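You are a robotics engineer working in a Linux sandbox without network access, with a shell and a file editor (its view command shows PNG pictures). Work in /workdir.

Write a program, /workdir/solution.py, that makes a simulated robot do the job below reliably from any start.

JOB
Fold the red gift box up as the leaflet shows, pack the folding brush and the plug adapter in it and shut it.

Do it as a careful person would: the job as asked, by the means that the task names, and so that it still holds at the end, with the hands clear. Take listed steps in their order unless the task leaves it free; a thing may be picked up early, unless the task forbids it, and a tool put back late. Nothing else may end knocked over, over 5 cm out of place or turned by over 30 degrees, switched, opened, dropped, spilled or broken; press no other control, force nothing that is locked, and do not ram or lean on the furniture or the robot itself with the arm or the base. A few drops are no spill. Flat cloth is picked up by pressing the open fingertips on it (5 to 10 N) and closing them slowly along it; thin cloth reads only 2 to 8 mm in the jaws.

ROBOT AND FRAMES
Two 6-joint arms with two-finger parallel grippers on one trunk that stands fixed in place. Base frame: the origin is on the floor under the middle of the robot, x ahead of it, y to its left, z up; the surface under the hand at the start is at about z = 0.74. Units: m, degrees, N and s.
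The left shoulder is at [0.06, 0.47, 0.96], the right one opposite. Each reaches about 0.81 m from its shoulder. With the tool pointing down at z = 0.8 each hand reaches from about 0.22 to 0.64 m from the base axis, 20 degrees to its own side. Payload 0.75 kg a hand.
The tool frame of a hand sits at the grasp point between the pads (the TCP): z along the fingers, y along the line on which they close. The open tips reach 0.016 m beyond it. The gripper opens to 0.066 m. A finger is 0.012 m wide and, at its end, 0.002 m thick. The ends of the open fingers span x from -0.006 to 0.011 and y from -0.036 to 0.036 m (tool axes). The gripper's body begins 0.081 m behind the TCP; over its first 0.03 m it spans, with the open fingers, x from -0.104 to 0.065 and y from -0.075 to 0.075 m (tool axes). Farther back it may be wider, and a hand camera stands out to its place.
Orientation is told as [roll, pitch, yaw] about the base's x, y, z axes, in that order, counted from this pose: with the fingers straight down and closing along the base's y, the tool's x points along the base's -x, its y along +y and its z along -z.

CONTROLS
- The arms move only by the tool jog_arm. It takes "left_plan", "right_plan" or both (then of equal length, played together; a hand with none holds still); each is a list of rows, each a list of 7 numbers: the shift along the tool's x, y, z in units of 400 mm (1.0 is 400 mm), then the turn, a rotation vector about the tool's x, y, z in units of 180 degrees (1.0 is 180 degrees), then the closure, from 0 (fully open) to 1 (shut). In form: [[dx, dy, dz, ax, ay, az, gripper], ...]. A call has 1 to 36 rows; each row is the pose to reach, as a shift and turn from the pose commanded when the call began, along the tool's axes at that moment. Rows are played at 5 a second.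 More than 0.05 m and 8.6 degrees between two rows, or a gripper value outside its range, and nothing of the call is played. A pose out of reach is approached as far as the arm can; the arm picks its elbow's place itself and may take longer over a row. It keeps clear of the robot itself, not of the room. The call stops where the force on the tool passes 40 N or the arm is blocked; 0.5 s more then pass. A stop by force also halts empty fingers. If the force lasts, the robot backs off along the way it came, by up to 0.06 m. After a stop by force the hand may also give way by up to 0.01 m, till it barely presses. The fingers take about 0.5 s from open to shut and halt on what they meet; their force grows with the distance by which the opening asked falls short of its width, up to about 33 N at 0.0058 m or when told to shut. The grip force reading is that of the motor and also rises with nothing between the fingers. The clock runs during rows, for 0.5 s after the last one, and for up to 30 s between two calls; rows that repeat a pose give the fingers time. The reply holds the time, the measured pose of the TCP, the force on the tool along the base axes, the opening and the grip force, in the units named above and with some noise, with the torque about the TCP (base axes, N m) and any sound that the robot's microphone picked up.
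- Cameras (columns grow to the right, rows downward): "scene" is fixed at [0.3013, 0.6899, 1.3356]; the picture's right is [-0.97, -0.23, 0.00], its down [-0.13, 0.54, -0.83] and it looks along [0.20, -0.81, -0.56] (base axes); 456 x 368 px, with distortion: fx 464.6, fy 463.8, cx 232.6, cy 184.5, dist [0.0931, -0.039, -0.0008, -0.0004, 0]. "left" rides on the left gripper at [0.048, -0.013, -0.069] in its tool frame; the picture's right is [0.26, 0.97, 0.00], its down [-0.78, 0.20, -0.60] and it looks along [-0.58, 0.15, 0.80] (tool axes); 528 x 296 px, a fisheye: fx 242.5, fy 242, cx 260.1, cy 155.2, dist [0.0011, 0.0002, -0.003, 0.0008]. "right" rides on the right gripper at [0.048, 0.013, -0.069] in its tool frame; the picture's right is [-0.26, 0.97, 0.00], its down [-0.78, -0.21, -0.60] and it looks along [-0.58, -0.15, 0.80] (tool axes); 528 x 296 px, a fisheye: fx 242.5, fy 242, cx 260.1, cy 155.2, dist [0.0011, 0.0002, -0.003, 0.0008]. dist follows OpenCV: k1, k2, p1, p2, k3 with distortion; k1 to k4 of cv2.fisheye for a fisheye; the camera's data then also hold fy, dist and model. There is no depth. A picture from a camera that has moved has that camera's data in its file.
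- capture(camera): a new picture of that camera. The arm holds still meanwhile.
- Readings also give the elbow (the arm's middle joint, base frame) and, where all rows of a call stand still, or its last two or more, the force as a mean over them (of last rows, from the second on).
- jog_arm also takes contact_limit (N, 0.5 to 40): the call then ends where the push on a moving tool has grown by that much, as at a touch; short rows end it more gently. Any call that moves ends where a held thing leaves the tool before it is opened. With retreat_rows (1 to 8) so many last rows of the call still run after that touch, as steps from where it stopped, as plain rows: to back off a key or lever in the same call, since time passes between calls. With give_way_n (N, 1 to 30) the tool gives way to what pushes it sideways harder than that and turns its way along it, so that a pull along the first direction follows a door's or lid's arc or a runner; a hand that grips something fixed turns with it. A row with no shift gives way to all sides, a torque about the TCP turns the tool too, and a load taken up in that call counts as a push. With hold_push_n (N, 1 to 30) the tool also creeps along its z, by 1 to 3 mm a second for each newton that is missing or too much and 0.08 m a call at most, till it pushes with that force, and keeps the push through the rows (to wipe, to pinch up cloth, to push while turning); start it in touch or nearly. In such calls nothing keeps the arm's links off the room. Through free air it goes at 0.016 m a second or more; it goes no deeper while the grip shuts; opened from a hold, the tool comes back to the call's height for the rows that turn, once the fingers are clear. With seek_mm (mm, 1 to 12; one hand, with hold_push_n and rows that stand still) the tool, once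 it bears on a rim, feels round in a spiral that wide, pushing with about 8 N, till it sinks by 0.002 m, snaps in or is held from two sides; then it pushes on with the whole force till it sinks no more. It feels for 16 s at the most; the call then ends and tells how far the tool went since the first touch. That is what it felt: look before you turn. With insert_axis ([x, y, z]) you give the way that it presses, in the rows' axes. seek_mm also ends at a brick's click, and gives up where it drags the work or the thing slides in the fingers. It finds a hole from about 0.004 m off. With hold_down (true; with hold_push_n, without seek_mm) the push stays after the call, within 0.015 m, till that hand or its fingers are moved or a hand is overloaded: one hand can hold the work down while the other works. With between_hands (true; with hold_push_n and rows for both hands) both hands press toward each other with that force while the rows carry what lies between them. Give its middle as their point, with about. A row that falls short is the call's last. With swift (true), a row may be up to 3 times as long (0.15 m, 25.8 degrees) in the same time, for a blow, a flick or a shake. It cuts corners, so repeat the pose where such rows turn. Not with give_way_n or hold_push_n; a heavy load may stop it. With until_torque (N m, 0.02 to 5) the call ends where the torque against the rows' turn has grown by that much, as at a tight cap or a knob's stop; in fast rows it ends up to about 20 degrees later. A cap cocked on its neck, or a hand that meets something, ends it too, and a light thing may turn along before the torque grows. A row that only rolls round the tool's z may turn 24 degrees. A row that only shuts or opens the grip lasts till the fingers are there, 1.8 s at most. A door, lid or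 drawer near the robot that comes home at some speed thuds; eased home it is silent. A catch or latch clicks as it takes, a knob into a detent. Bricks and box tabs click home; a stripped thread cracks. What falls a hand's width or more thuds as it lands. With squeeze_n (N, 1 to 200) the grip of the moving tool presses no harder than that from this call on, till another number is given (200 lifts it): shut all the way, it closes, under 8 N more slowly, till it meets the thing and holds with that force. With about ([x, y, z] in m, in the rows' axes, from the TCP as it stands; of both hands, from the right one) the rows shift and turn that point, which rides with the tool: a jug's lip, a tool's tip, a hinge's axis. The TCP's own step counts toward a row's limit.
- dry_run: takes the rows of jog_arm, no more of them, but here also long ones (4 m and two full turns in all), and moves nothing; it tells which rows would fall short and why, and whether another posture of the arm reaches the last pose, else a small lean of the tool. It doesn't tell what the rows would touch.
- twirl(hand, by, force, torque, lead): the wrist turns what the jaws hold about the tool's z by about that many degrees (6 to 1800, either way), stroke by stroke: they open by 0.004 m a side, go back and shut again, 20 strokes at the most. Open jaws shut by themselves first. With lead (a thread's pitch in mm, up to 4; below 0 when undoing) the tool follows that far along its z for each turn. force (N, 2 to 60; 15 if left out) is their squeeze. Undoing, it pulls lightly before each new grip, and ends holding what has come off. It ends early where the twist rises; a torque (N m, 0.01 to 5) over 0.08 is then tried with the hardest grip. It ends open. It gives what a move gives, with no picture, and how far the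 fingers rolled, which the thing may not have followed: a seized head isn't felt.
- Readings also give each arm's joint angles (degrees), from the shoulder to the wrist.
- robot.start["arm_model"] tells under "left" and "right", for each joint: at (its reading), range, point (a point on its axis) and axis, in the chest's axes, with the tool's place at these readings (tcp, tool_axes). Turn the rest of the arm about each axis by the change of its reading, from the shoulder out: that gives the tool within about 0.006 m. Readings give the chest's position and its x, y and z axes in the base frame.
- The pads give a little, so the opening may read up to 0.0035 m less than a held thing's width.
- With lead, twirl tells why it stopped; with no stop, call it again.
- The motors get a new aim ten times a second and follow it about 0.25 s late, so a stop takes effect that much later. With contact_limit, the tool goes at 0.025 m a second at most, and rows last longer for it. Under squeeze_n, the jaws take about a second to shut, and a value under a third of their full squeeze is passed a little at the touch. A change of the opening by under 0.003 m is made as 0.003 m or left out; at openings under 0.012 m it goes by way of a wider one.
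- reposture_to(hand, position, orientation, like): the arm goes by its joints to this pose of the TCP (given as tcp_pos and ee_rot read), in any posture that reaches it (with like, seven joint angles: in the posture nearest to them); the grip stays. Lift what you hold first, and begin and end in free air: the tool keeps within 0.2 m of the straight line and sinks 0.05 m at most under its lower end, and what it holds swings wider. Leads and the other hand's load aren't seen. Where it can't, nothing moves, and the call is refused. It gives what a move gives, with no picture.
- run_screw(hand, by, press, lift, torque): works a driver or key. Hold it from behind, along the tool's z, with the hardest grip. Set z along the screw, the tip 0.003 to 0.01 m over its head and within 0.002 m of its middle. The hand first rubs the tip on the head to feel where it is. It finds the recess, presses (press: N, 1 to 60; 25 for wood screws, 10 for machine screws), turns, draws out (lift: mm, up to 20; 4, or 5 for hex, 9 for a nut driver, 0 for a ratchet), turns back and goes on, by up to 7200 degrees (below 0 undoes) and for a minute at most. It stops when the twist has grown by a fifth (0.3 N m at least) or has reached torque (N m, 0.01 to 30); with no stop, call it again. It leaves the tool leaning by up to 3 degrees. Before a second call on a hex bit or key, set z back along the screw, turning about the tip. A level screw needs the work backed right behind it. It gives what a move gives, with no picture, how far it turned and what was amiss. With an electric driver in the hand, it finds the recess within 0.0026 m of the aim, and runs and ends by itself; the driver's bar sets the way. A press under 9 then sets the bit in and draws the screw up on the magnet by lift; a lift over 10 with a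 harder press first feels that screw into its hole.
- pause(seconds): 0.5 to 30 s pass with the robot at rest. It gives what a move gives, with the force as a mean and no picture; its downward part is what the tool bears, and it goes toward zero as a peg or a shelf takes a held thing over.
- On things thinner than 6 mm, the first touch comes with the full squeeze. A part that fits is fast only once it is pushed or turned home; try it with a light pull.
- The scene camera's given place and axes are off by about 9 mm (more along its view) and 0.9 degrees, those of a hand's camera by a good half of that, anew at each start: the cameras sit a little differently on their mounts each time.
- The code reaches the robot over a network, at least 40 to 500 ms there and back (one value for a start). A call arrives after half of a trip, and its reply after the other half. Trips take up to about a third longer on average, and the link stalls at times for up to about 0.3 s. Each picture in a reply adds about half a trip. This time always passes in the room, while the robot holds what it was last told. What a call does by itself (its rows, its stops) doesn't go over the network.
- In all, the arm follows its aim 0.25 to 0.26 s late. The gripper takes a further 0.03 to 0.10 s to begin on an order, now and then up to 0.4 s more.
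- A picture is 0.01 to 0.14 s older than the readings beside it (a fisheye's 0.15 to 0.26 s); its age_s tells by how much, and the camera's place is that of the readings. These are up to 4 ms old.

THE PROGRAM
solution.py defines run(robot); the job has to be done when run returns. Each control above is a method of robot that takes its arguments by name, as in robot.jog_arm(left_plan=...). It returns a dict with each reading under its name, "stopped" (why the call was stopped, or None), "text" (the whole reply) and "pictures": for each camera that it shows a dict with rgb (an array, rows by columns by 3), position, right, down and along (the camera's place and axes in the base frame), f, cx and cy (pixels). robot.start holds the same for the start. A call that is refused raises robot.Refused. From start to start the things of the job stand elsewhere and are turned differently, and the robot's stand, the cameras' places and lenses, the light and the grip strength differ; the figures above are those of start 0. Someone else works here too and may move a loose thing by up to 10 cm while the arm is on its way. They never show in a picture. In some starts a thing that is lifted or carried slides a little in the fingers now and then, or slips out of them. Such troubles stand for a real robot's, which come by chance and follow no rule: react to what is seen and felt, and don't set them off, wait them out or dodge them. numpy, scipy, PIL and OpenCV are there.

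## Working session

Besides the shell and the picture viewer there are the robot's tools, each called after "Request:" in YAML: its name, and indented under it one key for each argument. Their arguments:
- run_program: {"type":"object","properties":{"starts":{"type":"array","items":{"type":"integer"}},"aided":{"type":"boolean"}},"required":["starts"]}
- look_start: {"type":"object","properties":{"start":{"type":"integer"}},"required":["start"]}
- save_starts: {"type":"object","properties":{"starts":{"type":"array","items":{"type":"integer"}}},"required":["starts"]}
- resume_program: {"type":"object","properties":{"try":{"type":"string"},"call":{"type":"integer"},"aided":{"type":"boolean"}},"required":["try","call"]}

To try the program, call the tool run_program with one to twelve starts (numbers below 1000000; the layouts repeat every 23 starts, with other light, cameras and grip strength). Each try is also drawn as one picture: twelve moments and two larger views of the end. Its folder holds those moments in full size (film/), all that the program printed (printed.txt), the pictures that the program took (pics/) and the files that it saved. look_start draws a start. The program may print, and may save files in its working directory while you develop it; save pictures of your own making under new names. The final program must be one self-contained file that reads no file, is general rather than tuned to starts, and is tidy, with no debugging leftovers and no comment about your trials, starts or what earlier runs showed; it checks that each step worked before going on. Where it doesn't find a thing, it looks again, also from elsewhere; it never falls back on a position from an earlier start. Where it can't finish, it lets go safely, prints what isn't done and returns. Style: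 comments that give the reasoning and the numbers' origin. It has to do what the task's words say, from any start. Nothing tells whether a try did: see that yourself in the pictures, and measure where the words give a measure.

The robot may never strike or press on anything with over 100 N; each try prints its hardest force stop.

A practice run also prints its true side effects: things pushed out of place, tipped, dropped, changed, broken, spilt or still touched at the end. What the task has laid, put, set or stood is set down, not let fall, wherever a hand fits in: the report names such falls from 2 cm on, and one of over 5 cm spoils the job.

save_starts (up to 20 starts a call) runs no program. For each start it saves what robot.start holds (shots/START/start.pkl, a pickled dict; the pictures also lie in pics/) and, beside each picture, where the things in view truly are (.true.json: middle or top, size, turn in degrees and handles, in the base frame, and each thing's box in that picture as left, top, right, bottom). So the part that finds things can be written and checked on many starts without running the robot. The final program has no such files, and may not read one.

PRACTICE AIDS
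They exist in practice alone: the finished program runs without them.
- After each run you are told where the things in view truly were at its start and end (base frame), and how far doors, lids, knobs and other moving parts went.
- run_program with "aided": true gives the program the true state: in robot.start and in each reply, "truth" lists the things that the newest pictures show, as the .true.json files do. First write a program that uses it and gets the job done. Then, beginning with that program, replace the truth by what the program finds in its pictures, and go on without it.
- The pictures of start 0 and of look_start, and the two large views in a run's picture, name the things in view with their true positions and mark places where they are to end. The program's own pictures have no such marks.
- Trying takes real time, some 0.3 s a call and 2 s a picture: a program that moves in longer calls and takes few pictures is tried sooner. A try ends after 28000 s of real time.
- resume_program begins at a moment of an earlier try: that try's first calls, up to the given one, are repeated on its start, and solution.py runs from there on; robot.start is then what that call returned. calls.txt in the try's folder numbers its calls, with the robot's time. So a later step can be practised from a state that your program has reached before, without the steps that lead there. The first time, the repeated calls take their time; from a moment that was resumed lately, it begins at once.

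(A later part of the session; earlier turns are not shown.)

```bash
cd /workdir && cat src/x_1box.py src/x_2ops.py src/x_3shape.py devrun.py exp2.py
```

```text
CARD=3.0
def _panels():
    def both(half): return half+[(-x,y) for x,y in half[::-1]]
    P={'base':(None,None,None,both([(91.5,-66.5),(91.5,66.5)])),
       'front':('base',(0,-66.5),(-1,0),both([(92,-123.5),(92,-66.5)])),
       'rim':('front',(0,-123.5),(-1,0),both([(88.8,-130.5),(89,-123.5)])),
       'inner':('rim',(0,-130.5),(-1,0),both([(33,-187),(34.5,-190),(65,-190),(66.5,-187),(86.5,-187),(88.8,-130.5)])),
       'back':('base',(0,66.5),(1,0),both([(92,66.5),(92,123.8)])),
       'lid':('back',(0,123.8),(1,0),both([(88,123.8),(88,246.6)])),
       'flap':('lid',(0,246.6),(1,0),both([(82,246.6),(70.5,295)]))}
    ear=[(94.5,63.2),(146.5,63.2),(146.5,104.3),(137,122.5),(94.5,122.5)]
    wing=[(87,128.3),(96,130),(107,137),(117,148),(127,163),(137,182),(137,221.5),(87,239.8)]
    for n,k in (('R',1),('L',-1)):
        P['side'+n]=('base',(91.5*k,0),(0,-k),[(k*x,y) for x,y in ((91.5,-63.2),(148.5,-63.2),(148.5,63.2),(91.5,63.2))])
        P['earF'+n]=('side'+n,(0,-63.2),(-1,0),[(k*x,-y) for x,y in ear])
        P['earB'+n]=('side'+n,(0,63.2),(1,0),[(k*x,y) for x,y in ear])
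        P['wing'+n]=('lid',(87*k,0),(0,-k),[(k*x,y) for x,y in wing])
    return P
PANELS=_panels()
def _rims():
    out={}
    for name,(_,_,_,poly) in PANELS.items():
        poly=np.array(poly,float); pts=[];dirs=[];mid=[]
        for a,b in zip(poly,np.roll(poly,-1,0)):
            n=int(np.ceil(np.linalg.norm(b-a)/5))
            for k in range(2*n): pts.append(a+(b-a)*k/(2*n)); dirs.append(unit(b-a)); mid.append(k%2==1 and n>1)
        out[name]=(np.array(pts)/1000,np.c_[dirs,np.zeros(len(dirs))],np.array(mid))
    return out
RIMS=_rims()
class Box:
    def __init__(s,x,y,yaw):
        s.v=dict(x=x,y=y,yaw=yaw,**{n:0. for n in PANELS if n!='base'})
    def copy(s,**k):
        b=Box(0,0,0); b.v=dict(s.v,**k); return b
    @property
    def F(s): return pose(rotation([0,0,np.radians(s.v['yaw'])]),[s.v['x'],s.v['y'],TABLE])
    def frames(s):
        out={'base':s.F}
        for n,(parent,at,axis,_) in PANELS.items():
            if parent:
                R=rotation(np.r_[axis,0]*np.radians(s.v[n])); c=np.r_[at,CARD/2]/1000
                out[n]=out[parent]@pose(R,c-R@c)
        return out
    def mask(s,pic,C,k=1):
        H,W=pic['rgb'].shape[:2]; m=np.zeros((H*k,W*k),np.uint8); Ci=inv(C); fr=s.frames()
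        for n,(P,_,_) in RIMS.items():
            for z in (0,CARD/2,CARD):
                Q=apply(Ci@fr[n],np.c_[P[::2],np.full(len(P[::2]),z/1000)])
                if Q[:,2].max()>0: cv2.fillPoly(m,[np.round(((np.clip(project(pic,Q),-900,1500)+.5)*k-.5)*16).astype(np.int32)],1,shift=4)
        return m
    def outline(s,pic,C):
        """rim points that lie on the box's outline in this picture: panel, place, outward normal (px)"""
        k=3; m=s.mask(pic,C,k); H,W=pic['rgb'].shape[:2]; Ci=inv(C); fr=s.frames(); out=[]
        for n,(P,D,mid) in RIMS.items():
            P=np.vstack([np.c_[P[mid],np.full(mid.sum(),z)] for z in (0,CARD/1000)]); D=np.vstack([D[mid]]*2)
            uv=project(pic,apply(Ci@fr[n],P)); t=project(pic,apply(Ci@fr[n],P+D*1e-3))-uv
            N=np.c_[t[:,1],-t[:,0]]/(np.linalg.norm(t,axis=1)[:,None]+1e-9)
            ok=(uv>4).all(1)&(uv<[W-5,H-5]).all(1)&(apply(Ci@fr[n],P)[:,2]>0.01)
            def inside(d):
                q=np.clip(np.round((uv+N*d+.5)*k-.5).astype(int),0,[W*k-1,H*k-1]); return m[q[:,1],q[:,0]]>0
            a=~(inside(.6)|inside(3)|inside(5)); b=~(inside(-.6)|inside(-3)|inside(-5)); ok&=a!=b
            if ok.any(): out.append((n,P[ok],uv[ok],(N*np.where(a,1,-1)[:,None])[ok]))
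        return out
def colours(pic):
    if 'red' not in pic:
        f=cv2.GaussianBlur(pic['rgb'].astype(np.float32),(0,0),0.7)
        pic['red']=(f[...,0]-np.maximum(f[...,1],f[...,2]))/(f[...,0]+25); pic['lum']=f[...,1:].mean(2)
        pic['dark']=0.33*np.percentile(pic['lum'],92)
    return pic['red'],pic['lum']
def match(box,pic,C,reach):
    """for each outline point the nearest step from red card to a bright background, along its normal"""
    red,lum=colours(pic); out=[]; k=np.arange(-reach-3,reach+3.1,.5); d=k[6:-6]
    for n,P,uv,N in box.outline(pic,C):
        Q=uv[:,None]+N[:,None]*k[None,:,None]; v=sample(red,Q); l=sample(lum,Q)
        g=(v[:,4:-8]-v[:,8:-4])*((l[:,12:]>pic['dark'])&(v[:,12:]<0.2)&(v[:,:-12]>0.25))
        i=np.arange(len(g)); j=np.clip(np.argmax(g*(1-.4*np.abs(d)/reach),1),1,len(d)-2); a,b,c=g[i,j-1],g[i,j],g[i,j+1]
        ok=(b>0.12)&(b>=a)&(b>=c); off=d[j]+np.clip(.25*(a-c)/(a-2*b+c-1e-9),-.25,.25)
        if ok.any(): out.append((n,P[ok],(uv+N*off[:,None])[ok],N[ok]))
    return out
def misses(box,pic,C,found,fr=None):
    fr=fr or box.frames(); Ci=inv(C)
    return np.concatenate([((project(pic,apply(Ci@fr[n],P))-uv)*N).sum(1) for n,P,uv,N in found]+[np.zeros(0)])
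def fit_camera(box,pic,C,reaches=(40,25,12,6,3,2)):
    """camera pose that lays the model on the picture, with the square root of its information"""
    fr=box.frames()
    for reach in reaches:
        found=match(box,pic,C,reach)
        if sum(len(f[1]) for f in found)<30: return None
        r=least_squares(lambda x:np.r_[misses(box,pic,C@twist(x),found,fr),x*[10,10,10,30,30,30]],np.zeros(6),loss='cauchy',f_scale=max(reach/4,.5),max_nfev=8)
        C=C@twist(r.x)
    e=np.abs(r.fun[:-6])
    return C,r.jac.T@r.jac,int((e<1).sum()),float(np.median(e))
def top_view(pic,C,res=0.004,z=TABLE+0.003):
    U,V=np.meshgrid(np.arange(0,0.9,res),np.arange(-0.7,0.7,res),indexing='ij')
    P=apply(inv(C),np.stack([U,V,np.full_like(U,z)],-1)); uv=project(pic,P); H,W=pic['rgb'].shape[:2]
    return uv,(P[...,2]>0.02)&(uv>0).all(-1)&(uv<[W-1,H-1]).all(-1)
def find_blank(views):
    res=0.004; vote=0
    for pic,C in views:
        red,lum=colours(pic); uv,ok=top_view(pic,C,res); r=sample(red,uv); l=sample(lum,uv)
        vote=vote+ok*np.where(r>0.3,1.,np.where(l>pic['dark'],-1.,0.))
    vote=np.clip(vote,-1,1).astype(np.float32); best=(-1e9,)
    for yaw in range(-180,180,3):
        t=np.zeros((161,161),np.uint8); R=rotation([0,0,np.radians(yaw)])[:2,:2]
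        for P,_,_ in RIMS.values(): cv2.fillPoly(t,[np.round((P@R.T/res+80)[:,::-1]*16).astype(np.int32)],1,shift=4)
        s=cv2.filter2D(vote,-1,t.astype(np.float32),borderType=cv2.BORDER_CONSTANT); i,j=np.unravel_index(s.argmax(),s.shape)
        best=max(best,(s[i,j]/t.sum(),i*res,j*res-0.7,float(yaw)))
    return Box(*best[1:]),best[0]
def draw(box,pic,C,k=2):
    im=cv2.resize(pic['rgb'],None,fx=k,fy=k,interpolation=cv2.INTER_CUBIC); fr=box.frames()
    for n,(P,_,_) in RIMS.items():
        Q=apply(inv(C)@fr[n],np.c_[P,np.full(len(P),CARD/2000)])
        cv2.polylines(im,[np.round(((np.clip(project(pic,Q),-900,1500)+.5)*k-.5)*16).astype(np.int32)],True,(0,255,0),1,cv2.LINE_AA,4)
    return im
def hinge(box,name):
    """frame on the parent's top face at the crease: x out across it, y along it, z up"""
    parent,at,axis,_=PANELS[name]; a=np.r_[axis,0]
    return box.frames()[parent]@pose(np.array([np.cross(Z,a),-a,Z]).T,mm(*at,CARD))
def straddle(H,roll=0,gap=66,lean=0,spin=1,at=(0,0,0)):
    """the fingers close across the crease; the inner one's tip is at `at`, the hand rolls inward about it"""
    corner=3 if abs(lean)<1 else 3-6*np.sign(lean*spin)
    return H@move(*at)@turn(1,-np.asarray(roll,float))@turn(0,lean)@turn(2,-90*spin)@DOWN@move(-corner,spin*np.asarray(gap)/2,-16)
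HAND=np.array([[-32,-76,-100,30,76,-71],[-40,-28,-230,28,28,-100],[-115,-24,-135,-40,24,-95],[30,-24,-92,62,24,-70]],float)
def _edges(lo,hi,step=20):
    g=np.stack(np.meshgrid(*[np.linspace(a,b,int(np.ceil((b-a)/step))+1) for a,b in zip(lo,hi)]),-1).reshape(-1,3)
    return g[((g==lo)|(g==hi)).sum(1)>=2]
HULL=np.vstack([_edges(b[:3],b[3:]) for b in HAND])
def hand_points(gap):
    d=np.array([0,22,44,66.,87]); w=np.minimum(d,66)
    f=[np.c_[3-.05*w+sx*(6+.33*w),sy*(gap/2+o*(2+.38*w)),16-d] for sx in(1,-1) for sy in(1,-1) for o in(0,1)]
    return np.vstack([HULL]+f)/1000
def hand_distance(T,gap,points):
    """least distance (mm) from each tool pose's hand to the points"""
    p=apply(inv(T),points).astype(np.float32)*1000; x,y,z=np.moveaxis(p,-1,0)
    def sdf(a,b,c): return np.sqrt(np.maximum(a,0)**2+np.maximum(b,0)**2+np.maximum(c,0)**2)+np.minimum(np.maximum(np.maximum(a,b),c),0)
    w=np.clip(16-z,0,66); ay=np.abs(y); out=ay-np.reshape(gap,(-1,1))/2
    d=sdf(.95*(np.abs(x-3+.05*w)-6-.33*w),np.maximum(-out,.93*(out-2-.38*w)),np.maximum(z-16,-71-z))
    for x0,_,z0,x1,y1,z1 in HAND: d=np.minimum(d,sdf(np.maximum(x0-x,x-x1),ay-y1,np.maximum(z0-z,z-z1)))
    return d.min(-1)
def card_points(box,names):
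    fr=box.frames(); return np.vstack([apply(fr[n],np.c_[RIMS[n][0][::3],np.full(len(RIMS[n][0][::3]),.0015)]) for n in names])

# dev helpers that are prepended to experiments
import pickle,os,sys,traceback,time
np.set_printoptions(linewidth=200,suppress=True,precision=1)
NAMES={'lid':'lid','lid flap':'flap','back wall':'back','left lid wing':'wingL','right lid wing':'wingR','left front ear':'earFL','right front ear':'earFR','left back ear':'earBL','right back ear':'earBR','left side':'sideL','right side':'sideR','front wall':'front','wall top':'rim','inner wall':'inner'}
PIV={'lid':(0,123.8),'flap':(0,246.6),'back':(0,66.5),'wingL':(-87,185.5),'wingR':(87,185.5),'earFL':(-120.7,-63.2),'earFR':(120.7,-63.2),'earBL':(-120.7,63.2),'earBR':(120.7,63.2),'sideL':(-91.5,0),'sideR':(91.5,0),'front':(0,-66.5),'rim':(0,-123.5),'inner':(0,-130.5)}
def truth_box(things,old=None):
    T={t['name'].replace('red gift box ',''):t for t in things}
    B=old.copy() if old else Box(0,0,0); parts={NAMES[k]:t for k,t in T.items() if k in NAMES}
    for n,t in parts.items(): B.v[n]=t['now']
    t=T.get('red gift box')
    if t: B.v.update(x=t['centre'][0],y=t['centre'][1],yaw=t['yaw'])
    if 'inside' in T: B.v['yaw']=T['inside']['yaw']
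    if old and abs(wrap(B.v['yaw']-old.v['yaw']))>135: B.v['yaw']=wrap(B.v['yaw']+180)
    def known(n): return n=='base' or (n in parts and known(PANELS[n][0]))
    use=[n for n in parts if known(PANELS[n][0])]
    if use:
        x0=np.array([B.v['x'],B.v['y'],B.v['yaw']])
        def res(x):
            fr=B.copy(x=x[0],y=x[1],yaw=x[2]).frames()
            return np.r_[np.concatenate([(apply(fr[n],mm(*PIV[n],1.5))-parts[n]['pivot'])[:2]*1000 for n in use]),(x-x0)*([1000,1000,1] if t else [1,1,.01])]
        x=least_squares(res,x0).x; B.v.update(x=x[0],y=x[1],yaw=x[2])
    B.seen=set(parts); B.lift=(t['centre'][2]-.7415,t.get('tilt')) if t else None
    return B
def brief(B):
    return '(%.4f %.4f %.1f) '%(B.v['x'],B.v['y'],B.v['yaw'])+' '.join('%s%s%.0f'%(n,'=' if n in getattr(B,'seen',PANELS) else '~',B.v[n]) for n in PANELS if n!='base' and abs(B.v[n])>1.5 and not(n[:3] in('ear','sid') and abs(B.v[n]-88.5)<2.6))+(' UP%.0f,%s'%(B.lift[0]*1000,B.lift[1]) if getattr(B,'lift',None) and (B.lift[0]>.001 or B.lift[1]) else '')
class DevBody(Body):
    def __init__(s,robot):
        super().__init__(robot); s.calls=0; s.log=[]; s.things=robot.start.get('truth',[]); s._tb=None; s._old=None; s.mem={}
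    def call(s,control,**k):
        r=super().call(control,**k); s.calls+=1
        if 'truth' in r: s.things=r['truth']; s._old=s._tb or s._old; s._tb=None
        s.log.append(dict(control=control,r={k:v for k,v in r.items() if k!='pictures'},aim=[a.aim for a in s.arms],q=[a.q for a in s.arms]))
        for l in r['text'].split('\n'):
            if any(w in l for w in('sound','heard','click','thud')): print('   ',s.calls,'SOUND',l)
        return r
    def picture(s,arm=None):
        p=super().picture(arm); s.log[-1]['pic']={k:(v.hand if k=='arm' and v else v) for k,v in p.items()}; return p
    @property
    def true(s):
        if s._tb is None: s._tb=truth_box(s.things,s._old)
        return s._tb
    def tell(s,a,tag=''):
        F=inv(s.true.F); T=F@a.now; D=F@a.goal
        print(s.calls,tag,a.hand[0],'tip',apply(T,mm(0,0,16))*1000,'off',(T[:3,3]-D[:3,3])*1000,'%.1f'%apart(T,D)[1],'F',F[:3,:3]@a.force,'gap %.1f'%a.gap,brief(s.true))
    def mark(s,name):
        rb,lg=s.robot,s.log; s.robot=None; s.log=[]
        pickle.dump(s,open('ck_%s_%d.pkl'%(name,s.calls),'wb')); s.robot,s.log=rb,lg; print('MARK',name,s.calls)
def run(robot):
    if robot.start['time_s']>0.5: b=pickle.load(open('/workdir/resume.pkl','rb')); b.robot=robot
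    else: b=DevBody(robot)
    try: body(b,robot.start['time_s']>0.5)
    except Exception: traceback.print_exc(file=sys.stdout)
    finally: pickle.dump(b.log,open('log.pkl','wb'))
def body(b,resumed):
    L,R=b.arms
    B=b.true; print(brief(B)); q0=(B.v['back'],B.v['lid']); sp={}; w0=68
    def P(k,*q,**v): return wingtip(B,k,*q,tilt=55,az=0,**v)
    for a,k in((L,1),(R,-1)):
        T=P(k,*q0,w0,off=20); print(a.slack(a.ik(np.array([T,P(k,*q0,100),P(k,90,70,100)]))))
        reach(b,a,move(0,0,30)@T,0); b.go(a,T)
    both(b,[[P(k,*q0,w0,off=o) for o in(14,8,3)]+[P(k,*q0,x) for x in np.linspace(w0,100,7)] for k in(1,-1)],hold=1); b.picture(); b.tell(L,'in'); b.tell(R,'in')
    if b.true.v['wingR']<80: return
    keys=[q0,(45,70),(60,72),(70,72),(80,70),(88,70)]
    for k0,k1 in zip(keys,keys[1:]):
        both(b,[[P(k,*q,100) for q in np.linspace(k0,k1,7)[1:]] for k in(1,-1)],hold=1); b.picture(); b.tell(L,str(k1))
    b.wait(5); b.mark('wingsin')
    both(b,[[move(0,s*10,0)@a.goal,move(0,s*25,10)@a.goal,move(0,s*60,40)@a.goal] for a,s in((L,1),(R,-1))],hold=3); b.picture(); b.tell(L,'released')
    b.wait(10); b.picture(); b.tell(a,'later'); b.mark('free')
```

```bash
cd /workdir && cat explib.py lib.py dev.py mont.py
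```

```text
def ready(b,s):
    C=pickle.load(open('/workdir/cal6.pkl','rb'))
    for a in b.arms: a.err=C[s,a.hand]; b.sync(a,a.q)
    L,R=b.arms
    b.swing(L,L.ik(pose(p=[.33,.33,1.0])@turn(2,-40)@DOWN))
def reach(b,a,T,gap=None):
    G=a.goal
    if G[2,3]<.86: b.go(a,move(0,0,1000*(.87-G[2,3]))@G)
    U=move(0,0,max(0,1000*(.87-T[2,3])))@T
    b.swing(a,a.ik(U),gap=gap); b.sync(a,a.aim); b.go(a,T,hold=1)
def best(a,f,**cands):
    import itertools
    out=[]
    for v in itertools.product(*cands.values()):
        k=dict(zip(cands,v)); out.append((float(a.slack(a.ik(f(**k)))),k))
    out.sort(key=lambda x:-x[0]); print('best',out[:3]); return out[0][1]
def shut(b,a,T,push,n=10):
    for i in range(6):
        g=a.gap; b.go(a,T,push=push,gap=0,hold=4,squeeze_n=n)
        if abs(a.gap-g)<1.5 or a.gap<4: break
def ratchet(b,a,name,along,goal,leans=(0,),L=57,top=50,keep=False):
    k=best(a,lambda **k:straddle(hinge(b.true,name),np.linspace(-3,top,8),at=(-4,along,0),**k),spin=(1,-1),lean=leans)
    H=hinge(b.true,name); m=min(8,(66-L)/2); W=L+2*m
    def P(roll,gap,out=0,up=0): return straddle(H,roll,gap,at=(out,along,up),**k)
    reach(b,a,P(-2.6,W,-m,25),W)
    b.go(a,P(-2.6,W,-m,0),step=.008); b.go(a,P(-2.6,W,-m,0),push=10,hold=1); b.tell(a,'press')
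    for stroke in range(4):
        r=-2.6 if stroke==0 else 0
        shut(b,a,P(r,(L-3,L-10,20,10)[stroke],1.5),10); b.tell(a,'grip'); g=a.gap
        if keep and g<10: return k
        rel=90 if g<10 else 2.6 if stroke==0 else np.degrees(np.arccos(min(1,(g+3)/L)))
        t1=min(top,goal-rel); done=goal-rel<=top or g<10
        b.go(a,*[P(t,g,1.5 if g>10 else -1.5,0 if g>10 else 4) for t in np.linspace(0,t1,10)],push=8 if g>10 else 2,hold=25); b.tell(a,'rolled')
        if done: break
        b.go(a,P(t1,66,1.5),push=8,gap=66,hold=3)
        b.go(a,*[P(t,66,0) for t in np.linspace(t1,0,10)],push=8); b.tell(a,'back')
    t2=max(0,0.6*(rel+t1)-90)
    b.go(a,*[P(t,g,-1.5,4) for t in np.linspace(t1,t2,8)])
    b.go(a,P(t2,40,-12,4),gap=40,hold=6,squeeze_n=200); b.go(a,P(t2,40,-12,70)); b.tell(a,'off')
def pinch(box,name,at,spin=1,lean=0,z=(1,0)):
    """pinch panel at flat point at (mm; tips there), fingers pointing along flat direction z"""
    R=np.array([np.cross(Z*spin,np.r_[z,0]),Z*spin,np.r_[z,0]]).T
    return box.frames()[name]@move(*at,1.5)@pose(R)@turn(1,lean)@move(-3,0,-16)
def ear(b,a,name,goal=150,r=38,depth=13):
    B=b.true; side=PANELS[name][0]; sx=1 if side=='sideR' else -1; sy=1 if 'B' in name else -1
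    def P(e,spin,s=88): return pinch(B.copy(**{side:s,name:e}),name,(sx*(146.5-depth),sy*(63.2+r)),spin,z=(-sx,0))
    e0=B.v[name]
    k=best(a,lambda spin:np.array([P(e,spin) for e in np.linspace(e0,goal,10)]),spin=(1,-1))
    T=P(e0,**k); T[:3,3]+=apply(P(e0,s=B.v[side],**k),mm(3,0,16))-apply(T,mm(3,0,16))
    reach(b,a,move(0,0,25)@T,26); b.go(a,T,step=.008); b.tell(a,'around')
    shut(b,a,T,0,8); b.tell(a,'pinched')
    b.go(a,P(e0,**k),step=.005,push=1); b.tell(a,'up')
    for e1,e2 in((e0,60),(60,110),(110,goal)):
        b.go(a,*[P(e,**k) for e in np.linspace(e1,e2,8)],push=1,hold=25*(e2==goal)); b.tell(a,'turned')
    b.go(a,*[P(e,**k) for e in np.linspace(goal,90,8)],push=1); b.tell(a,'back')
    b.go(a,P(90,**k),gap=20,hold=4,squeeze_n=200); b.go(a,move(0,0,35)@a.goal); b.tell(a,'off')
def poke(a,p,tilt=0,az=None,spin=0):
    """both fingertips at p, the hand leaning back towards its shoulder"""
    if az is None: d=np.asarray(p)-a.shoulder; az=np.degrees(np.arctan2(d[1],d[0]))
    corner=3 if tilt==0 else {0:9,180:-3}.get(spin,3); side={90:-6,270:6}.get(spin,0)
    return pose(p=p)@turn(2,az)@turn(1,-tilt)@DOWN@turn(2,spin)@move(-corner,-side,-16)
def hold(b,a,at,tilt=25,gap=40,push=6):
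    T=poke(a,apply(b.true.F,mm(*at,3)),tilt)
    reach(b,a,move(0,0,15)@T,gap); b.go(a,T,step=.008); b.go(a,T,push=push,hold=1); b.tell(a,'hold')
def away(b,a):
    b.go(a,move(0,0,max(0,(.9-a.goal[2,3])*1000))@a.goal); s=np.sign(a.shoulder[1])
    b.swing(a,a.ik(pose(p=[.33,.33*s,1.0])@turn(2,-40*s)@DOWN))
def drag(b,a,at,goal,tilt=0,az=None):
    B=b.true; T0=poke(a,apply(B.F,mm(*at,3)),tilt,az); G=inv(B.F)@T0
    reach(b,a,move(0,0,15)@T0,66); b.go(a,T0,step=.008); b.go(a,T0,push=6,hold=1)
    T1=B.copy(x=goal[0],y=goal[1],yaw=goal[2]).F@G
    b.go(a,T1,push=unit(T1[:3,3]-T0[:3,3])*3-6*Z,step=.012,degrees=3); b.tell(a,'dragged'); b.go(a,move(0,0,20)@T1)
def drag(b,a,at,goal,tilt=0,az=None):
    B=b.true; T0=poke(a,apply(B.F,mm(*at,3)),tilt,az); G=inv(B.F)@T0
    reach(b,a,move(0,0,15)@T0,66); b.go(a,T0,step=.008); b.go(a,T0,push=6,hold=1)
    T1=B.copy(x=goal[0],y=goal[1],yaw=goal[2]).F@G
    b.go(a,T1,push=unit(T1[:3,3]-T0[:3,3])*3-6*Z,step=.012,degrees=3); b.tell(a,'dragged'); b.go(a,move(0,0,20)@T1)
def cup(B,keys,spin,n=6):
    out=[];gaps=[]
    for k0,k1 in zip(keys,keys[1:]):
        for t in np.linspace(0,1,n+1)[1:]:
            f,r,i,rho,g=np.array(k0)*(1-t)+np.array(k1)*t
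            p=apply(inv(B.F)@B.copy(front=f,rim=r,inner=i).frames()['inner'],mm(0,-130.5-44,0))*1000
            H=B.F@move(*p)@turn(2,-90)
            out.append(straddle(H,-rho,g,spin=spin)); gaps.append(g)
    return np.array(out),np.array(gaps)
WALLS=['sideL','sideR','earFL','earFR','earBL','earBR']
def find_hold(b,a,work,gaps,ats,gap=10):
    import itertools
    B=b.true; card=card_points(B,WALLS); H=hand_points(gap); out=[]
    for at,tilt,az,spin in itertools.product(ats,(15,25,35),(-130,-110,-90,-70,-50),(0,90,180,270)):
        T=poke(a,apply(B.F,mm(*at,3)),tilt,az*np.sign(a.shoulder[1]),spin)
        s=a.slack(a.ik(np.array([T,move(0,0,60)@T])))
        if s<8: continue
        P=apply(T,H); c=hand_distance(T[None],gap,card).min(); t=(P[:len(HULL),2].min()-TABLE)*1000
        out.append((min(hand_distance(work,gaps,P).min(),c+15,t+10),c,t,at,tilt,az,spin,T))
    out.sort(key=lambda x:-x[0]); print('holds',[(round(float(o[0])),round(float(o[1])),round(o[2]))+o[3:-1] for o in out[:6]]); return out[0][-1]
def hold_at(b,a,T,gap=10,push=8):
    reach(b,a,move(0,0,15)@T,gap); b.go(a,T,step=.008); b.go(a,T,push=push,hold=1); b.tell(a,'hold')
def cup(B,keys,spin,n=6,s=44):
    out=[];gaps=[]
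    for k0,k1 in zip(keys,keys[1:]):
        for t in np.linspace(0,1,n+1)[1:]:
            f,r,i,rho,free=np.array(k0)*(1-t)+np.array(k1)*t
            fr=B.copy(front=f,rim=r,inner=i).frames(); p=apply(fr['inner'],mm(0,-130.5-s,0))
            h=apply(inv(fr['front']),p)[2]*1000; g=min(64,(h+free)/np.cos(np.radians(rho-(90-f))))
            H=B.F@move(*apply(inv(B.F),p)*1000)@turn(2,-90)
            out.append(straddle(H,-rho,g,spin=spin)); gaps.append(g)
    return np.array(out),np.array(gaps)
def overbend(b,a,name,goal=151,r=47,along=0,push=12):
    B=b.true; H=hinge(B,name)@move(0,0,-1.5)
    def P(s,spin):
        p=apply(turn(1,-s),mm(r,0,-1.5))*1000
        return straddle(H,0,40,spin=spin,at=(p[0]-40,along,p[2]))
    k=best(a,lambda spin:np.array([P(s,spin) for s in (60,90,120,150)]),spin=(1,-1))
    s0=B.v[name]-10
    reach(b,a,move(0,0,25)@P(s0,**k),40); b.go(a,P(s0,**k))
    b.go(a,*[P(s,**k) for s in np.linspace(s0,135,10)]); b.tell(a,'135')
    n=(H@turn(1,-goal))[:3,2]
    b.go(a,P(goal,**k),push=push*n,step=.003,hold=30); b.tell(a,'pressed')
    b.go(a,*[P(s,**k) for s in np.linspace(135,75,8)]); b.go(a,move(0,0,30)@a.goal); b.tell(a,'off')
def ratchet_rim(b,a,top=50):
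    name='rim'; L=63.5; along=0
    k=best(a,lambda **k:straddle(hinge(b.true,name),np.linspace(-3,top,8),at=(-4,along,0),**k),spin=(1,-1))
    H=hinge(b.true,name)
    def P(roll,gap,out=0,up=0): return straddle(H,roll,gap,at=(out,along,up),**k)
    reach(b,a,P(-7,66,3,30),66)
    b.go(a,P(-7,66,3,5),step=.008,hold=1); b.tell(a,'down')
    b.go(a,P(-7,66,-10,5),push=-4*H[:3,0],step=.003,hold=1); b.tell(a,'slid')
    d=apply(inv(H),a.now[:3,3])-apply(inv(H),P(-7,66,-2.5,5)[:3,3]); H=H@pose(p=[d[0],0,0]); print(d*1000)
    b.go(a,P(-7,66,-2.5,5),hold=1); b.tell(a,'eased')
    b.go(a,P(-2.6,66,-2.5,0),push=3,step=.003,degrees=1.5); b.go(a,a.goal,push=14,hold=1); b.tell(a,'press')
    for stroke in range(4):
        r=-2.6 if stroke==0 else 0
        shut(b,a,P(r,(L,L-10,20,10)[stroke],(-1,0,0,0)[stroke]),14 if stroke==0 else 10,8 if stroke==0 else 10); b.tell(a,'grip'); g=a.gap
        if g<10: return k
        b.go(a,*[P(t,g,-1) for t in np.linspace(0,top,10)],push=10,hold=25); b.tell(a,'rolled')
        b.go(a,P(top,66,-1),push=8,gap=66,hold=3)
        b.go(a,*[P(t,66,-3) for t in np.linspace(top,0,10)],push=8); b.tell(a,'back')
def curl(b,a,name,along,goal=158,D=58,r=32,push=10):
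    H=hinge(b.true,name)
    def key(w,r):
        p=apply(move(0,0,-1.5)@turn(1,-w),mm(r,0,-1.5))*1000; d=np.array([p[0]+D,p[2]])
        return np.degrees(np.arctan2(d[1],d[0])),np.linalg.norm(d)
    w0=b.true.v[name]; ws=np.linspace(100,goal,14); keys=[(0,66),(15,66),(28,66)]+[key(w,r) for w in ws]
    k=best(a,lambda **k:straddle(H,np.linspace(0,36,5),at=(-D,along,0),**k),spin=(1,-1))
    def P(roll,gap,up=0): return straddle(H,roll,gap,at=(-D,along,up),**k)
    reach(b,a,move(-4*H[0,0]*0,0,0)@P(0,66,65),66); b.go(a,P(0,66),step=.008); b.go(a,P(0,66),push=push,hold=1); b.tell(a,'press')
    g=np.minimum([x[1] for x in keys],66); T=np.array([P(x[0],y) for x,y in zip(keys,g)]); print(np.array(keys).T)
    b.play(a,a.ik(T[:9]),gap=g[:9],push=push,hold=1); b.tell(a,'half')
    b.play(a,a.ik(T[9:]),gap=g[9:],push=push,hold=30); b.tell(a,'curled')
    b.play(a,a.ik(T[::-1]),gap=g[::-1],push=push); b.go(a,P(0,66,70)); b.tell(a,'off')
def ratchet2(b,a,name,at,L,goal=100,top=45,keep=False,push=14,sq=8):
    H=hinge(b.true,name); along=apply(inv(H)@b.true.frames()[PANELS[name][0]],mm(*at,0))[1]*1000
    k=best(a,lambda **k:straddle(H,np.linspace(-3,top,8),at=(-4,along,0),**k),spin=(1,-1))
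    m=min(8,(66-L)/2); W=L+2*m
    def P(roll,gap,out=0,up=0): return straddle(H,roll,gap,at=(out,along,up),**k)
    reach(b,a,P(-2.8,W,-m,25),W)
    b.go(a,P(-2.8,W,-m,0),step=.008); b.go(a,a.goal,push=push,hold=1); b.tell(a,'press')
    for stroke in range(5):
        r=-2.8 if stroke==0 else 0
        shut(b,a,P(r,(L+3,L-5,20,10,10)[stroke],-3),push,sq); b.tell(a,'grip'); g=a.gap
        if g<10: break
        b.go(a,*[P(t,g,-3) for t in np.linspace(r,top,14)],push=push,hold=20); b.tell(a,'rolled')
        b.go(a,P(top,66,-3),push=8,gap=66,hold=3)
        b.go(a,*[P(t,66,-3) for t in np.linspace(top,0,10)],push=8); b.tell(a,'back')
    if keep: return k
    b.go(a,*[P(t,g,-1.5,4) for t in np.linspace(0,goal-88,10)],push=2,hold=25); b.tell(a,'root')
    b.go(a,P(0,g,-3,2)); b.go(a,P(0,50,-8,2),gap=50,hold=6,squeeze_n=200); b.go(a,P(0,50,-8,70)); b.tell(a,'off')
def carry(b,a,goal):
    B=b.true; k=best(a,lambda spin:straddle(B.F@move(0,-50,25)@turn(2,-90),0,26,spin=spin)[None],spin=(1,-1))
    T=straddle(B.F@move(0,-50,25)@turn(2,-90),0,26,**k)
    reach(b,a,move(0,0,50)@T,26); b.go(a,T); shut(b,a,T,0,10)
    T1=B.copy(x=goal[0],y=goal[1],yaw=goal[2]).F@inv(B.F)@T
    b.go(a,T1,hold=2); b.tell(a,'carried'); b.go(a,T1,gap=26,hold=4,squeeze_n=200); b.go(a,move(0,0,70)@T1)
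def thing(b,name):
    for t in b.things:
        if t['name']==name: return t
def item_frame(t):
    return pose(p=[t['centre'][0],t['centre'][1],TABLE])@turn(2,t['yaw']+(90 if 'adapter' in t['name'] else 0))
def grip(lean,roll,spin): return move(0,0,5)@turn(1,lean)@turn(0,roll)@turn(2,spin)@DOWN@move(-3,0,-16)
def pack(b,name,at,width):
    import itertools
    b.picture(); I=item_frame(thing(b,name)); B=b.true; out=[]
    card=card_points(B,[n for n in PANELS if n!='base'])
    for a,lean,roll,spin,flip in itertools.product(b.arms,range(-40,41,5),(-6,0,6),(0,180),(0,180)):
        G=grip(lean,roll,spin); T=I@G; P=B.F@move(*at,3)@turn(2,flip)@G
        s=min(a.slack(a.ik(np.array([T,move(0,0,40)@T]))),a.slack(a.ik(np.array([P,move(0,0,80)@P]))))
        if s<8: continue
        c=hand_distance(np.array([P,move(0,0,30)@P]),width+6,card).min()
        out.append((abs(lean)+2*abs(roll)-min(c,8)*5,c,s,a.hand,lean,roll,spin,flip,a,T,P))
    out.sort(key=lambda x:x[0]); print([o[:8] for o in out[:3]]); a,T,P=out[0][-3:]
    reach(b,a,move(0,0,30)@T,66); b.go(a,T,hold=1); b.tell(a,'around'); shut(b,a,T,0,15); b.tell(a,'grip')
    b.go(a,move(0,0,40)@T); b.swing(a,a.ik(move(0,0,130)@T@move(0,0,-20))); b.swing(a,a.ik(move(0,0,130)@P)); b.sync(a,a.aim); b.tell(a,'over')
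    b.go(a,move(0,0,1)@P,hold=1); b.tell(a,'down'); b.go(a,a.goal,gap=width+7,hold=4,squeeze_n=200); b.go(a,move(0,0,110)@P); b.picture(a)
    print(thing(b,name),apply(inv(b.true.F),thing(b,name)['centre'])*1000); away(b,a)
def recrease(b,a,goal=116):
    B=b.true; f0=B.v['flap']
    def P(f,spin): return pinch(B.copy(flap=f),'flap',(0,246.6+12),spin,z=(0,-1))
    k=best(a,lambda spin:np.array([P(f,spin) for f in np.linspace(f0,goal,8)]),spin=(1,-1))
    T=P(f0,**k); reach(b,a,T@move(0,0,-55),30); b.go(a,T); shut(b,a,T,0,10); b.tell(a,'pinched')
    b.go(a,*[P(f,**k) for f in np.linspace(f0,goal,14)],hold=25); b.tell(a,'bent')
    b.go(a,*[P(f,**k) for f in np.linspace(goal,68,7)]); b.go(a,a.goal,gap=30,hold=4,squeeze_n=200); b.go(a,a.goal@move(0,0,-55)); b.tell(a,'off')
def both(b,paths,gap=None,push=(0.,0.),step=.012,hold=0):
    b.together([(a,a.ik(np.array(p)),gap,f) for a,p,f in zip(b.arms,paths,push)],hold)
def wingtip(B,k,d,w,off=0,tilt=50,spin=0):
    fr=B.frames()['wingR' if k>0 else 'wingL']; p=apply(fr,mm(k*(87+w),123.8+d,-off))
    return poke(None,p,tilt,B.v['yaw']+(180 if k>0 else 0),spin)
def recrease(b,a,goal=116):
    B=b.true; f0=B.v['flap']
    def P(f,spin,lean): return pinch(B.copy(flap=f),'flap',(-spin*lean*.8,246.6+14),spin,lean,z=(0,-1))
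    k=best(a,lambda **k:np.array([P(f,**k) for f in np.linspace(f0,goal,8)]),spin=(1,-1),lean=(-20,0,20))
    T=P(f0,**k); print(apply(inv(B.F),T[:3,3])*1000,(inv(B.F)@T)[:3,2]); reach(b,a,T@move(0,0,-55),30); b.go(a,T); shut(b,a,T,0,10); b.tell(a,'pinched')
    b.go(a,*[P(f,**k) for f in np.linspace(f0,goal,14)],hold=25); b.tell(a,'bent')
    b.go(a,*[P(f,**k) for f in np.linspace(goal,68,7)]); b.go(a,a.goal,gap=30,hold=4,squeeze_n=200); b.go(a,a.goal@move(0,0,-55)); b.tell(a,'off')
def clamp(b,a,roll=35,x=0):
    B=b.true
    def P(spin,gap): return straddle(B.F@move(x,-63,50)@turn(2,-90),-roll,gap,spin=spin,at=(-gap*np.cos(np.radians(roll))/2-3,0,0))
    k=best(a,lambda spin:P(spin,24)[None],spin=(1,-1)); T=P(gap=24,**k)
    reach(b,a,T@move(0,0,-35),36); b.go(a,T); shut(b,a,T,1,8); b.tell(a,'clamped')
def corner_cup(B,back,lid,spin,phi=65,g=28,emin=40,emax=85,x=0):
    beta=back+lid; e=np.clip(beta-90+phi/2,emin,emax); A=e-(beta-90)
    s=min(20,g*np.sin(np.radians(A))/np.sin(np.radians(phi)))
    p=apply(inv(B.F)@B.copy(back=back,lid=lid,flap=phi).frames()['flap'],mm(x,246.6+s,0))*1000
    return straddle(B.F@move(*p)@turn(2,90),e-90,g,spin=spin)
def wing_cup(B,k,back,lid,wing,spin,d=92,w=25,g=45,rho=36,off=0,top=158):
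    fr=B.copy(back=back,lid=lid,wingR=wing,wingL=wing).frames()
    p=apply(inv(fr['lid'])@fr['wingR' if k>0 else 'wingL'],mm(k*(87+w),123.8+d,-off))*1000
    lam=np.clip(top-back-lid,0,55)
    # frame: x across the wing crease (outward), z the lid's outer normal
    H=fr['lid']@move(*p)@pose(np.array([[k,0,0],[0,-k,0],[0,0,-1]]).T)
    return H@turn(1,rho)@turn(0,k*lam)@turn(2,-90*spin)@DOWN@move(-3,-spin*g/2,-16)
def wingtip(B,k,back,lid,wing,d=88,w=27,off=0,tilt=72,az=15,spin=0):
    fr=B.copy(back=back,lid=lid,wingR=wing,wingL=wing).frames()['wingR' if k>0 else 'wingL']; p=apply(fr,mm(k*(87+w),123.8+d,-off))
    return pose(p=p)@turn(2,B.v['yaw']+(180+az if k>0 else -az))@turn(1,-tilt)@DOWN@turn(2,spin)@move(-3,0,-16)
def rewing(b,a,name,goal=121):
    B=b.true; f0=B.v[name]; k=1 if name=='wingR' else -1; card=card_points(B,[n for n in PANELS if n!=name]); out=[]
    def P(f,spin,lean): return pinch(B.copy(**{name:f}),name,(k*(87+17),123.8+68),spin,lean,z=(-k,0))
    for spin in(1,-1):
        for lean in range(-40,41,10):
            T=np.array([P(f,spin,lean) for f in np.linspace(f0,goal,8)])
            out.append((round(float(a.slack(a.ik(T)))),round(float(hand_distance(T,8,card).min())),spin,lean))
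    print(out); _,_,spin,lean=max(out,key=lambda o:min(o[0],3*o[1]))
    T=P(f0,spin,lean); reach(b,a,T@move(0,0,-50),26); b.go(a,T); shut(b,a,T,0,10); b.tell(a,'pinched')
    b.go(a,*[P(f,spin,lean) for f in np.linspace(f0,goal,12)],hold=25); b.tell(a,'bent')
    b.go(a,*[P(f,spin,lean) for f in np.linspace(goal,75,7)]); b.go(a,a.goal,gap=26,hold=4,squeeze_n=200); b.go(a,a.goal@move(0,0,-50)); b.tell(a,'off')
def crease_lid(b):
    L,R=b.arms; clamp(b,R,48); B=b.true
    keys=[(30,0),(41,0),(65,0),(88,0),(88,28),(70,58),(55,82),(40,106)]
    k=best(L,lambda spin:np.array([corner_cup(B,*q,spin) for q in keys]),spin=(1,-1))
    reach(b,L,corner_cup(B,*keys[0],**k),28)
    for k0,k1 in zip(keys,keys[1:]):
        b.go(L,*[corner_cup(B,*q,**k) for q in np.linspace(k0,k1,7)[1:]]); b.tell(L,str(k1))
    b.wait(5); b.tell(L,'held')
    b.go(L,*[corner_cup(B,*q,**k) for q in np.linspace(keys[-1],(45,45),9)[1:]]); b.go(L,L.goal@move(0,0,-40)); b.picture(); b.tell(L,'off')
    away(b,L); b.go(R,R.goal,gap=40,hold=4,squeeze_n=200); b.go(R,R.goal@move(0,0,-40)); away(b,R); b.picture(); print(brief(b.true)); b.mark('lid')

def raise_back(b,k):
    L,R=b.arms
    B=b.true; G=L.now; H=hinge(B,'back')@move(0,0,-1.5); p=apply(inv(H),apply(G,mm(3,0,16)))
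    def P(f,psi=0):
        tip=apply(H@turn(1,-f),p+mm(min(3,f/3),0,0)); T=H@turn(1,-psi)@inv(H)@G; T[:3,3]+=tip-apply(T,mm(3,0,16)); return T
    W=np.array([P(f) for f in (0,30,60,75,95)]+[P(30,35),P(30,50),move(0,0,70)@P(55)]); print('slack',L.slack(L.ik(W)))
    Th=find_hold(b,R,W,3,[(x,y) for x in(-30,0,30) for y in (10,25)])
    hold_at(b,R,Th)
    b.go(L,*[P(f) for f in np.linspace(0,94,30)],hold=25); b.tell(L,'raised')
    b.go(L,*[P(f) for f in np.linspace(94,55,10)],*[P(f,s) for f,s in np.linspace((55,0),(42,52),12)],hold=25); b.tell(L,'reflap')
    b.go(L,*[P(44,s) for s in np.linspace(48,15,6)]); b.go(L,L.goal,gap=40,hold=5,squeeze_n=200); b.go(L,L.goal@move(0,0,-70)); b.tell(L,'off')
    away(b,L); b.go(R,R.goal@move(0,0,-40)); away(b,R); b.picture(); print(brief(b.true)); b.mark('back')
def corner_cup(B,back,lid,phi,spin,g=26,emin=40,emax=80,x=0):
    beta=back+lid; e=np.clip(beta-90+phi/2,emin,emax); A=e-(beta-90)
    s=min(20+max(0,phi-60)/6,g*np.sin(np.radians(A))/np.sin(np.radians(phi)))
    p=apply(inv(B.F)@B.copy(back=back,lid=lid,flap=phi).frames()['flap'],mm(x,246.6+s,0))*1000
    return straddle(B.F@move(*p)@turn(2,90),e-90,g,spin=spin)
def crease_lid(b):
    L,R=b.arms; clamp(b,R,42); B=b.true; f=B.v['flap']+5
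    keys=[(30,0,f),(65,0,f),(88,0,f),(88,20,f),(80,27,85),(65,43,118),(45,72,118),(25,98,118)]; push=[0,0,1,5,8,10,10]
    k=best(L,lambda spin:np.array([corner_cup(B,*q,spin) for q in keys]),spin=(1,-1))
    reach(b,L,corner_cup(B,*keys[0],**k),26)
    for k0,k1,p in zip(keys,keys[1:],push):
        b.go(L,*[corner_cup(B,*q,**k) for q in np.linspace(k0,k1,7)[1:]],push=p); b.tell(L,str(k1))
    b.wait(5); b.tell(L,'held')
    b.go(L,*[corner_cup(B,*q,**k) for q in np.linspace(keys[-1],(46,52,70),9)[1:]]); b.go(L,L.goal@move(0,0,-40)); b.picture(); b.tell(L,'off')
    away(b,L); b.go(R,R.goal,gap=44,hold=4,squeeze_n=200); b.go(R,R.goal@move(0,0,-40)); away(b,R); b.picture(); print(brief(b.true)); b.mark('lid')
from dev import *
import time
for f in ['src/arm.py']+sorted(glob.glob('src/x_*.py')): exec(compile(open(f).read(),f,'exec'))
np.set_printoptions(linewidth=200,suppress=True,precision=2)
import sys,json,pickle,glob; sys.path.insert(0,'src')
from geo import *
from PIL import Image
def load_pic(f):
    p=json.load(open(f.replace('.png','.json'))); p['rgb']=np.array(Image.open(f).convert('RGB')); return p
def start(s): return pickle.load(open(f'shots/{s}/start.pkl','rb'))
def truth(s):
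    T={}
    for c in ['scene','left','right']:
        for t in json.load(open(f'shots/{s}/pics/000_{c}.true.json'))['things']: T.setdefault(t['name'],t)
    return T
def box_true(T):
    b=T['red gift box']; a=np.radians(b['yaw']); c=np.array(b['centre']); c[2]=0.74
    if 'red gift box lid flap' in T:
        v=np.array(T['red gift box lid flap']['pivot'])-b['centre']; a=np.arctan2(-v[0],v[1])
    return pose(rotation([0,0,a]),c)
def ortho(p,T,F,xr,yr,res,z=0):
    # picture resampled on plane z of frame F; rows = -x, cols = -y
    xs=np.arange(xr[1],xr[0],-res); ys=np.arange(yr[1],yr[0],-res)
    U,V=np.meshgrid(xs,ys,indexing='ij'); P=np.stack([U,V,np.full_like(U,z)],-1)
    uv=project(p,apply(inv(T)@F,P)).astype(np.float32)
    return cv2.remap(p['rgb'],uv[...,0],uv[...,1],cv2.INTER_CUBIC)
import sys
from PIL import Image, ImageDraw
def mont(files,out,cols=2,scale=1.5):
    ims=[Image.open(f).convert('RGB') for f in files]
    w=int(max(i.width for i in ims)*scale); h=int(max(i.height for i in ims)*scale)
    W=Image.new('RGB',(w*cols,h*((len(ims)+cols-1)//cols)))
    d=ImageDraw.Draw(W)
    for j,(im,f) in enumerate(zip(ims,files)):
        W.paste(im.resize((int(im.width*scale),int(im.height*scale)),Image.LANCZOS),((j%cols)*w,(j//cols)*h))
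        d.text(((j%cols)*w+3,(j//cols)*h+3),f.split('/')[-1],fill=(0,255,255))
    W.save(out)
if __name__=='__main__':
    mont(sys.argv[3:],'v/a.png',int(sys.argv[1]),float(sys.argv[2]))
```

```bash
cd /workdir && ls runs/058_start8 runs/058_start8/film runs/058_start8/pics | head -80; cat runs/058_start8/printed.txt; ls v | head -50
```

```text
runs/058_start8:
calls.txt
devlib_used.py
film
film.png
log.pkl
pics
printed.txt
solution.py

runs/058_start8/film:
00_1104s.png
01_1104s.png
02_1163s.png
03_1163s.png
04_1163s.png
05_1186s.png
06_1186s.png
07_1203s.png
08_1203s.png
09_1203s.png
10_1204s.png
11_1204s.png

runs/058_start8/pics:
568_scene.json
568_scene.png
578_scene.json
578_scene.png
(0.3697 -0.0174 89.1) front~90 rim~82 inner~99 back~20 lid~72 flap=54 wingR=70 wingL=68
30.76148581678259
27.97210631669467
516 in l tip [ 88.7  87.6 106.2] off [ 6.6 -4.4 -4.1] 1.3 F [11.7  5.   1.2] gap 0.0 (0.3723 -0.0165 89.6) front=90 rim=82 inner=98 back=28 lid=83 flap=54 wingR=70 wingL=68
516 in r tip [-90.   89.1 106.1] off [-7.7 -4.4 -4.2] 1.1 F [-12.    3.3   1.7] gap 0.0 (0.3723 -0.0165 89.6) front=90 rim=82 inner=98 back=28 lid=83 flap=54 wingR=70 wingL=68
a.png
s0.png
scenes0.png
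scenes1.png
```

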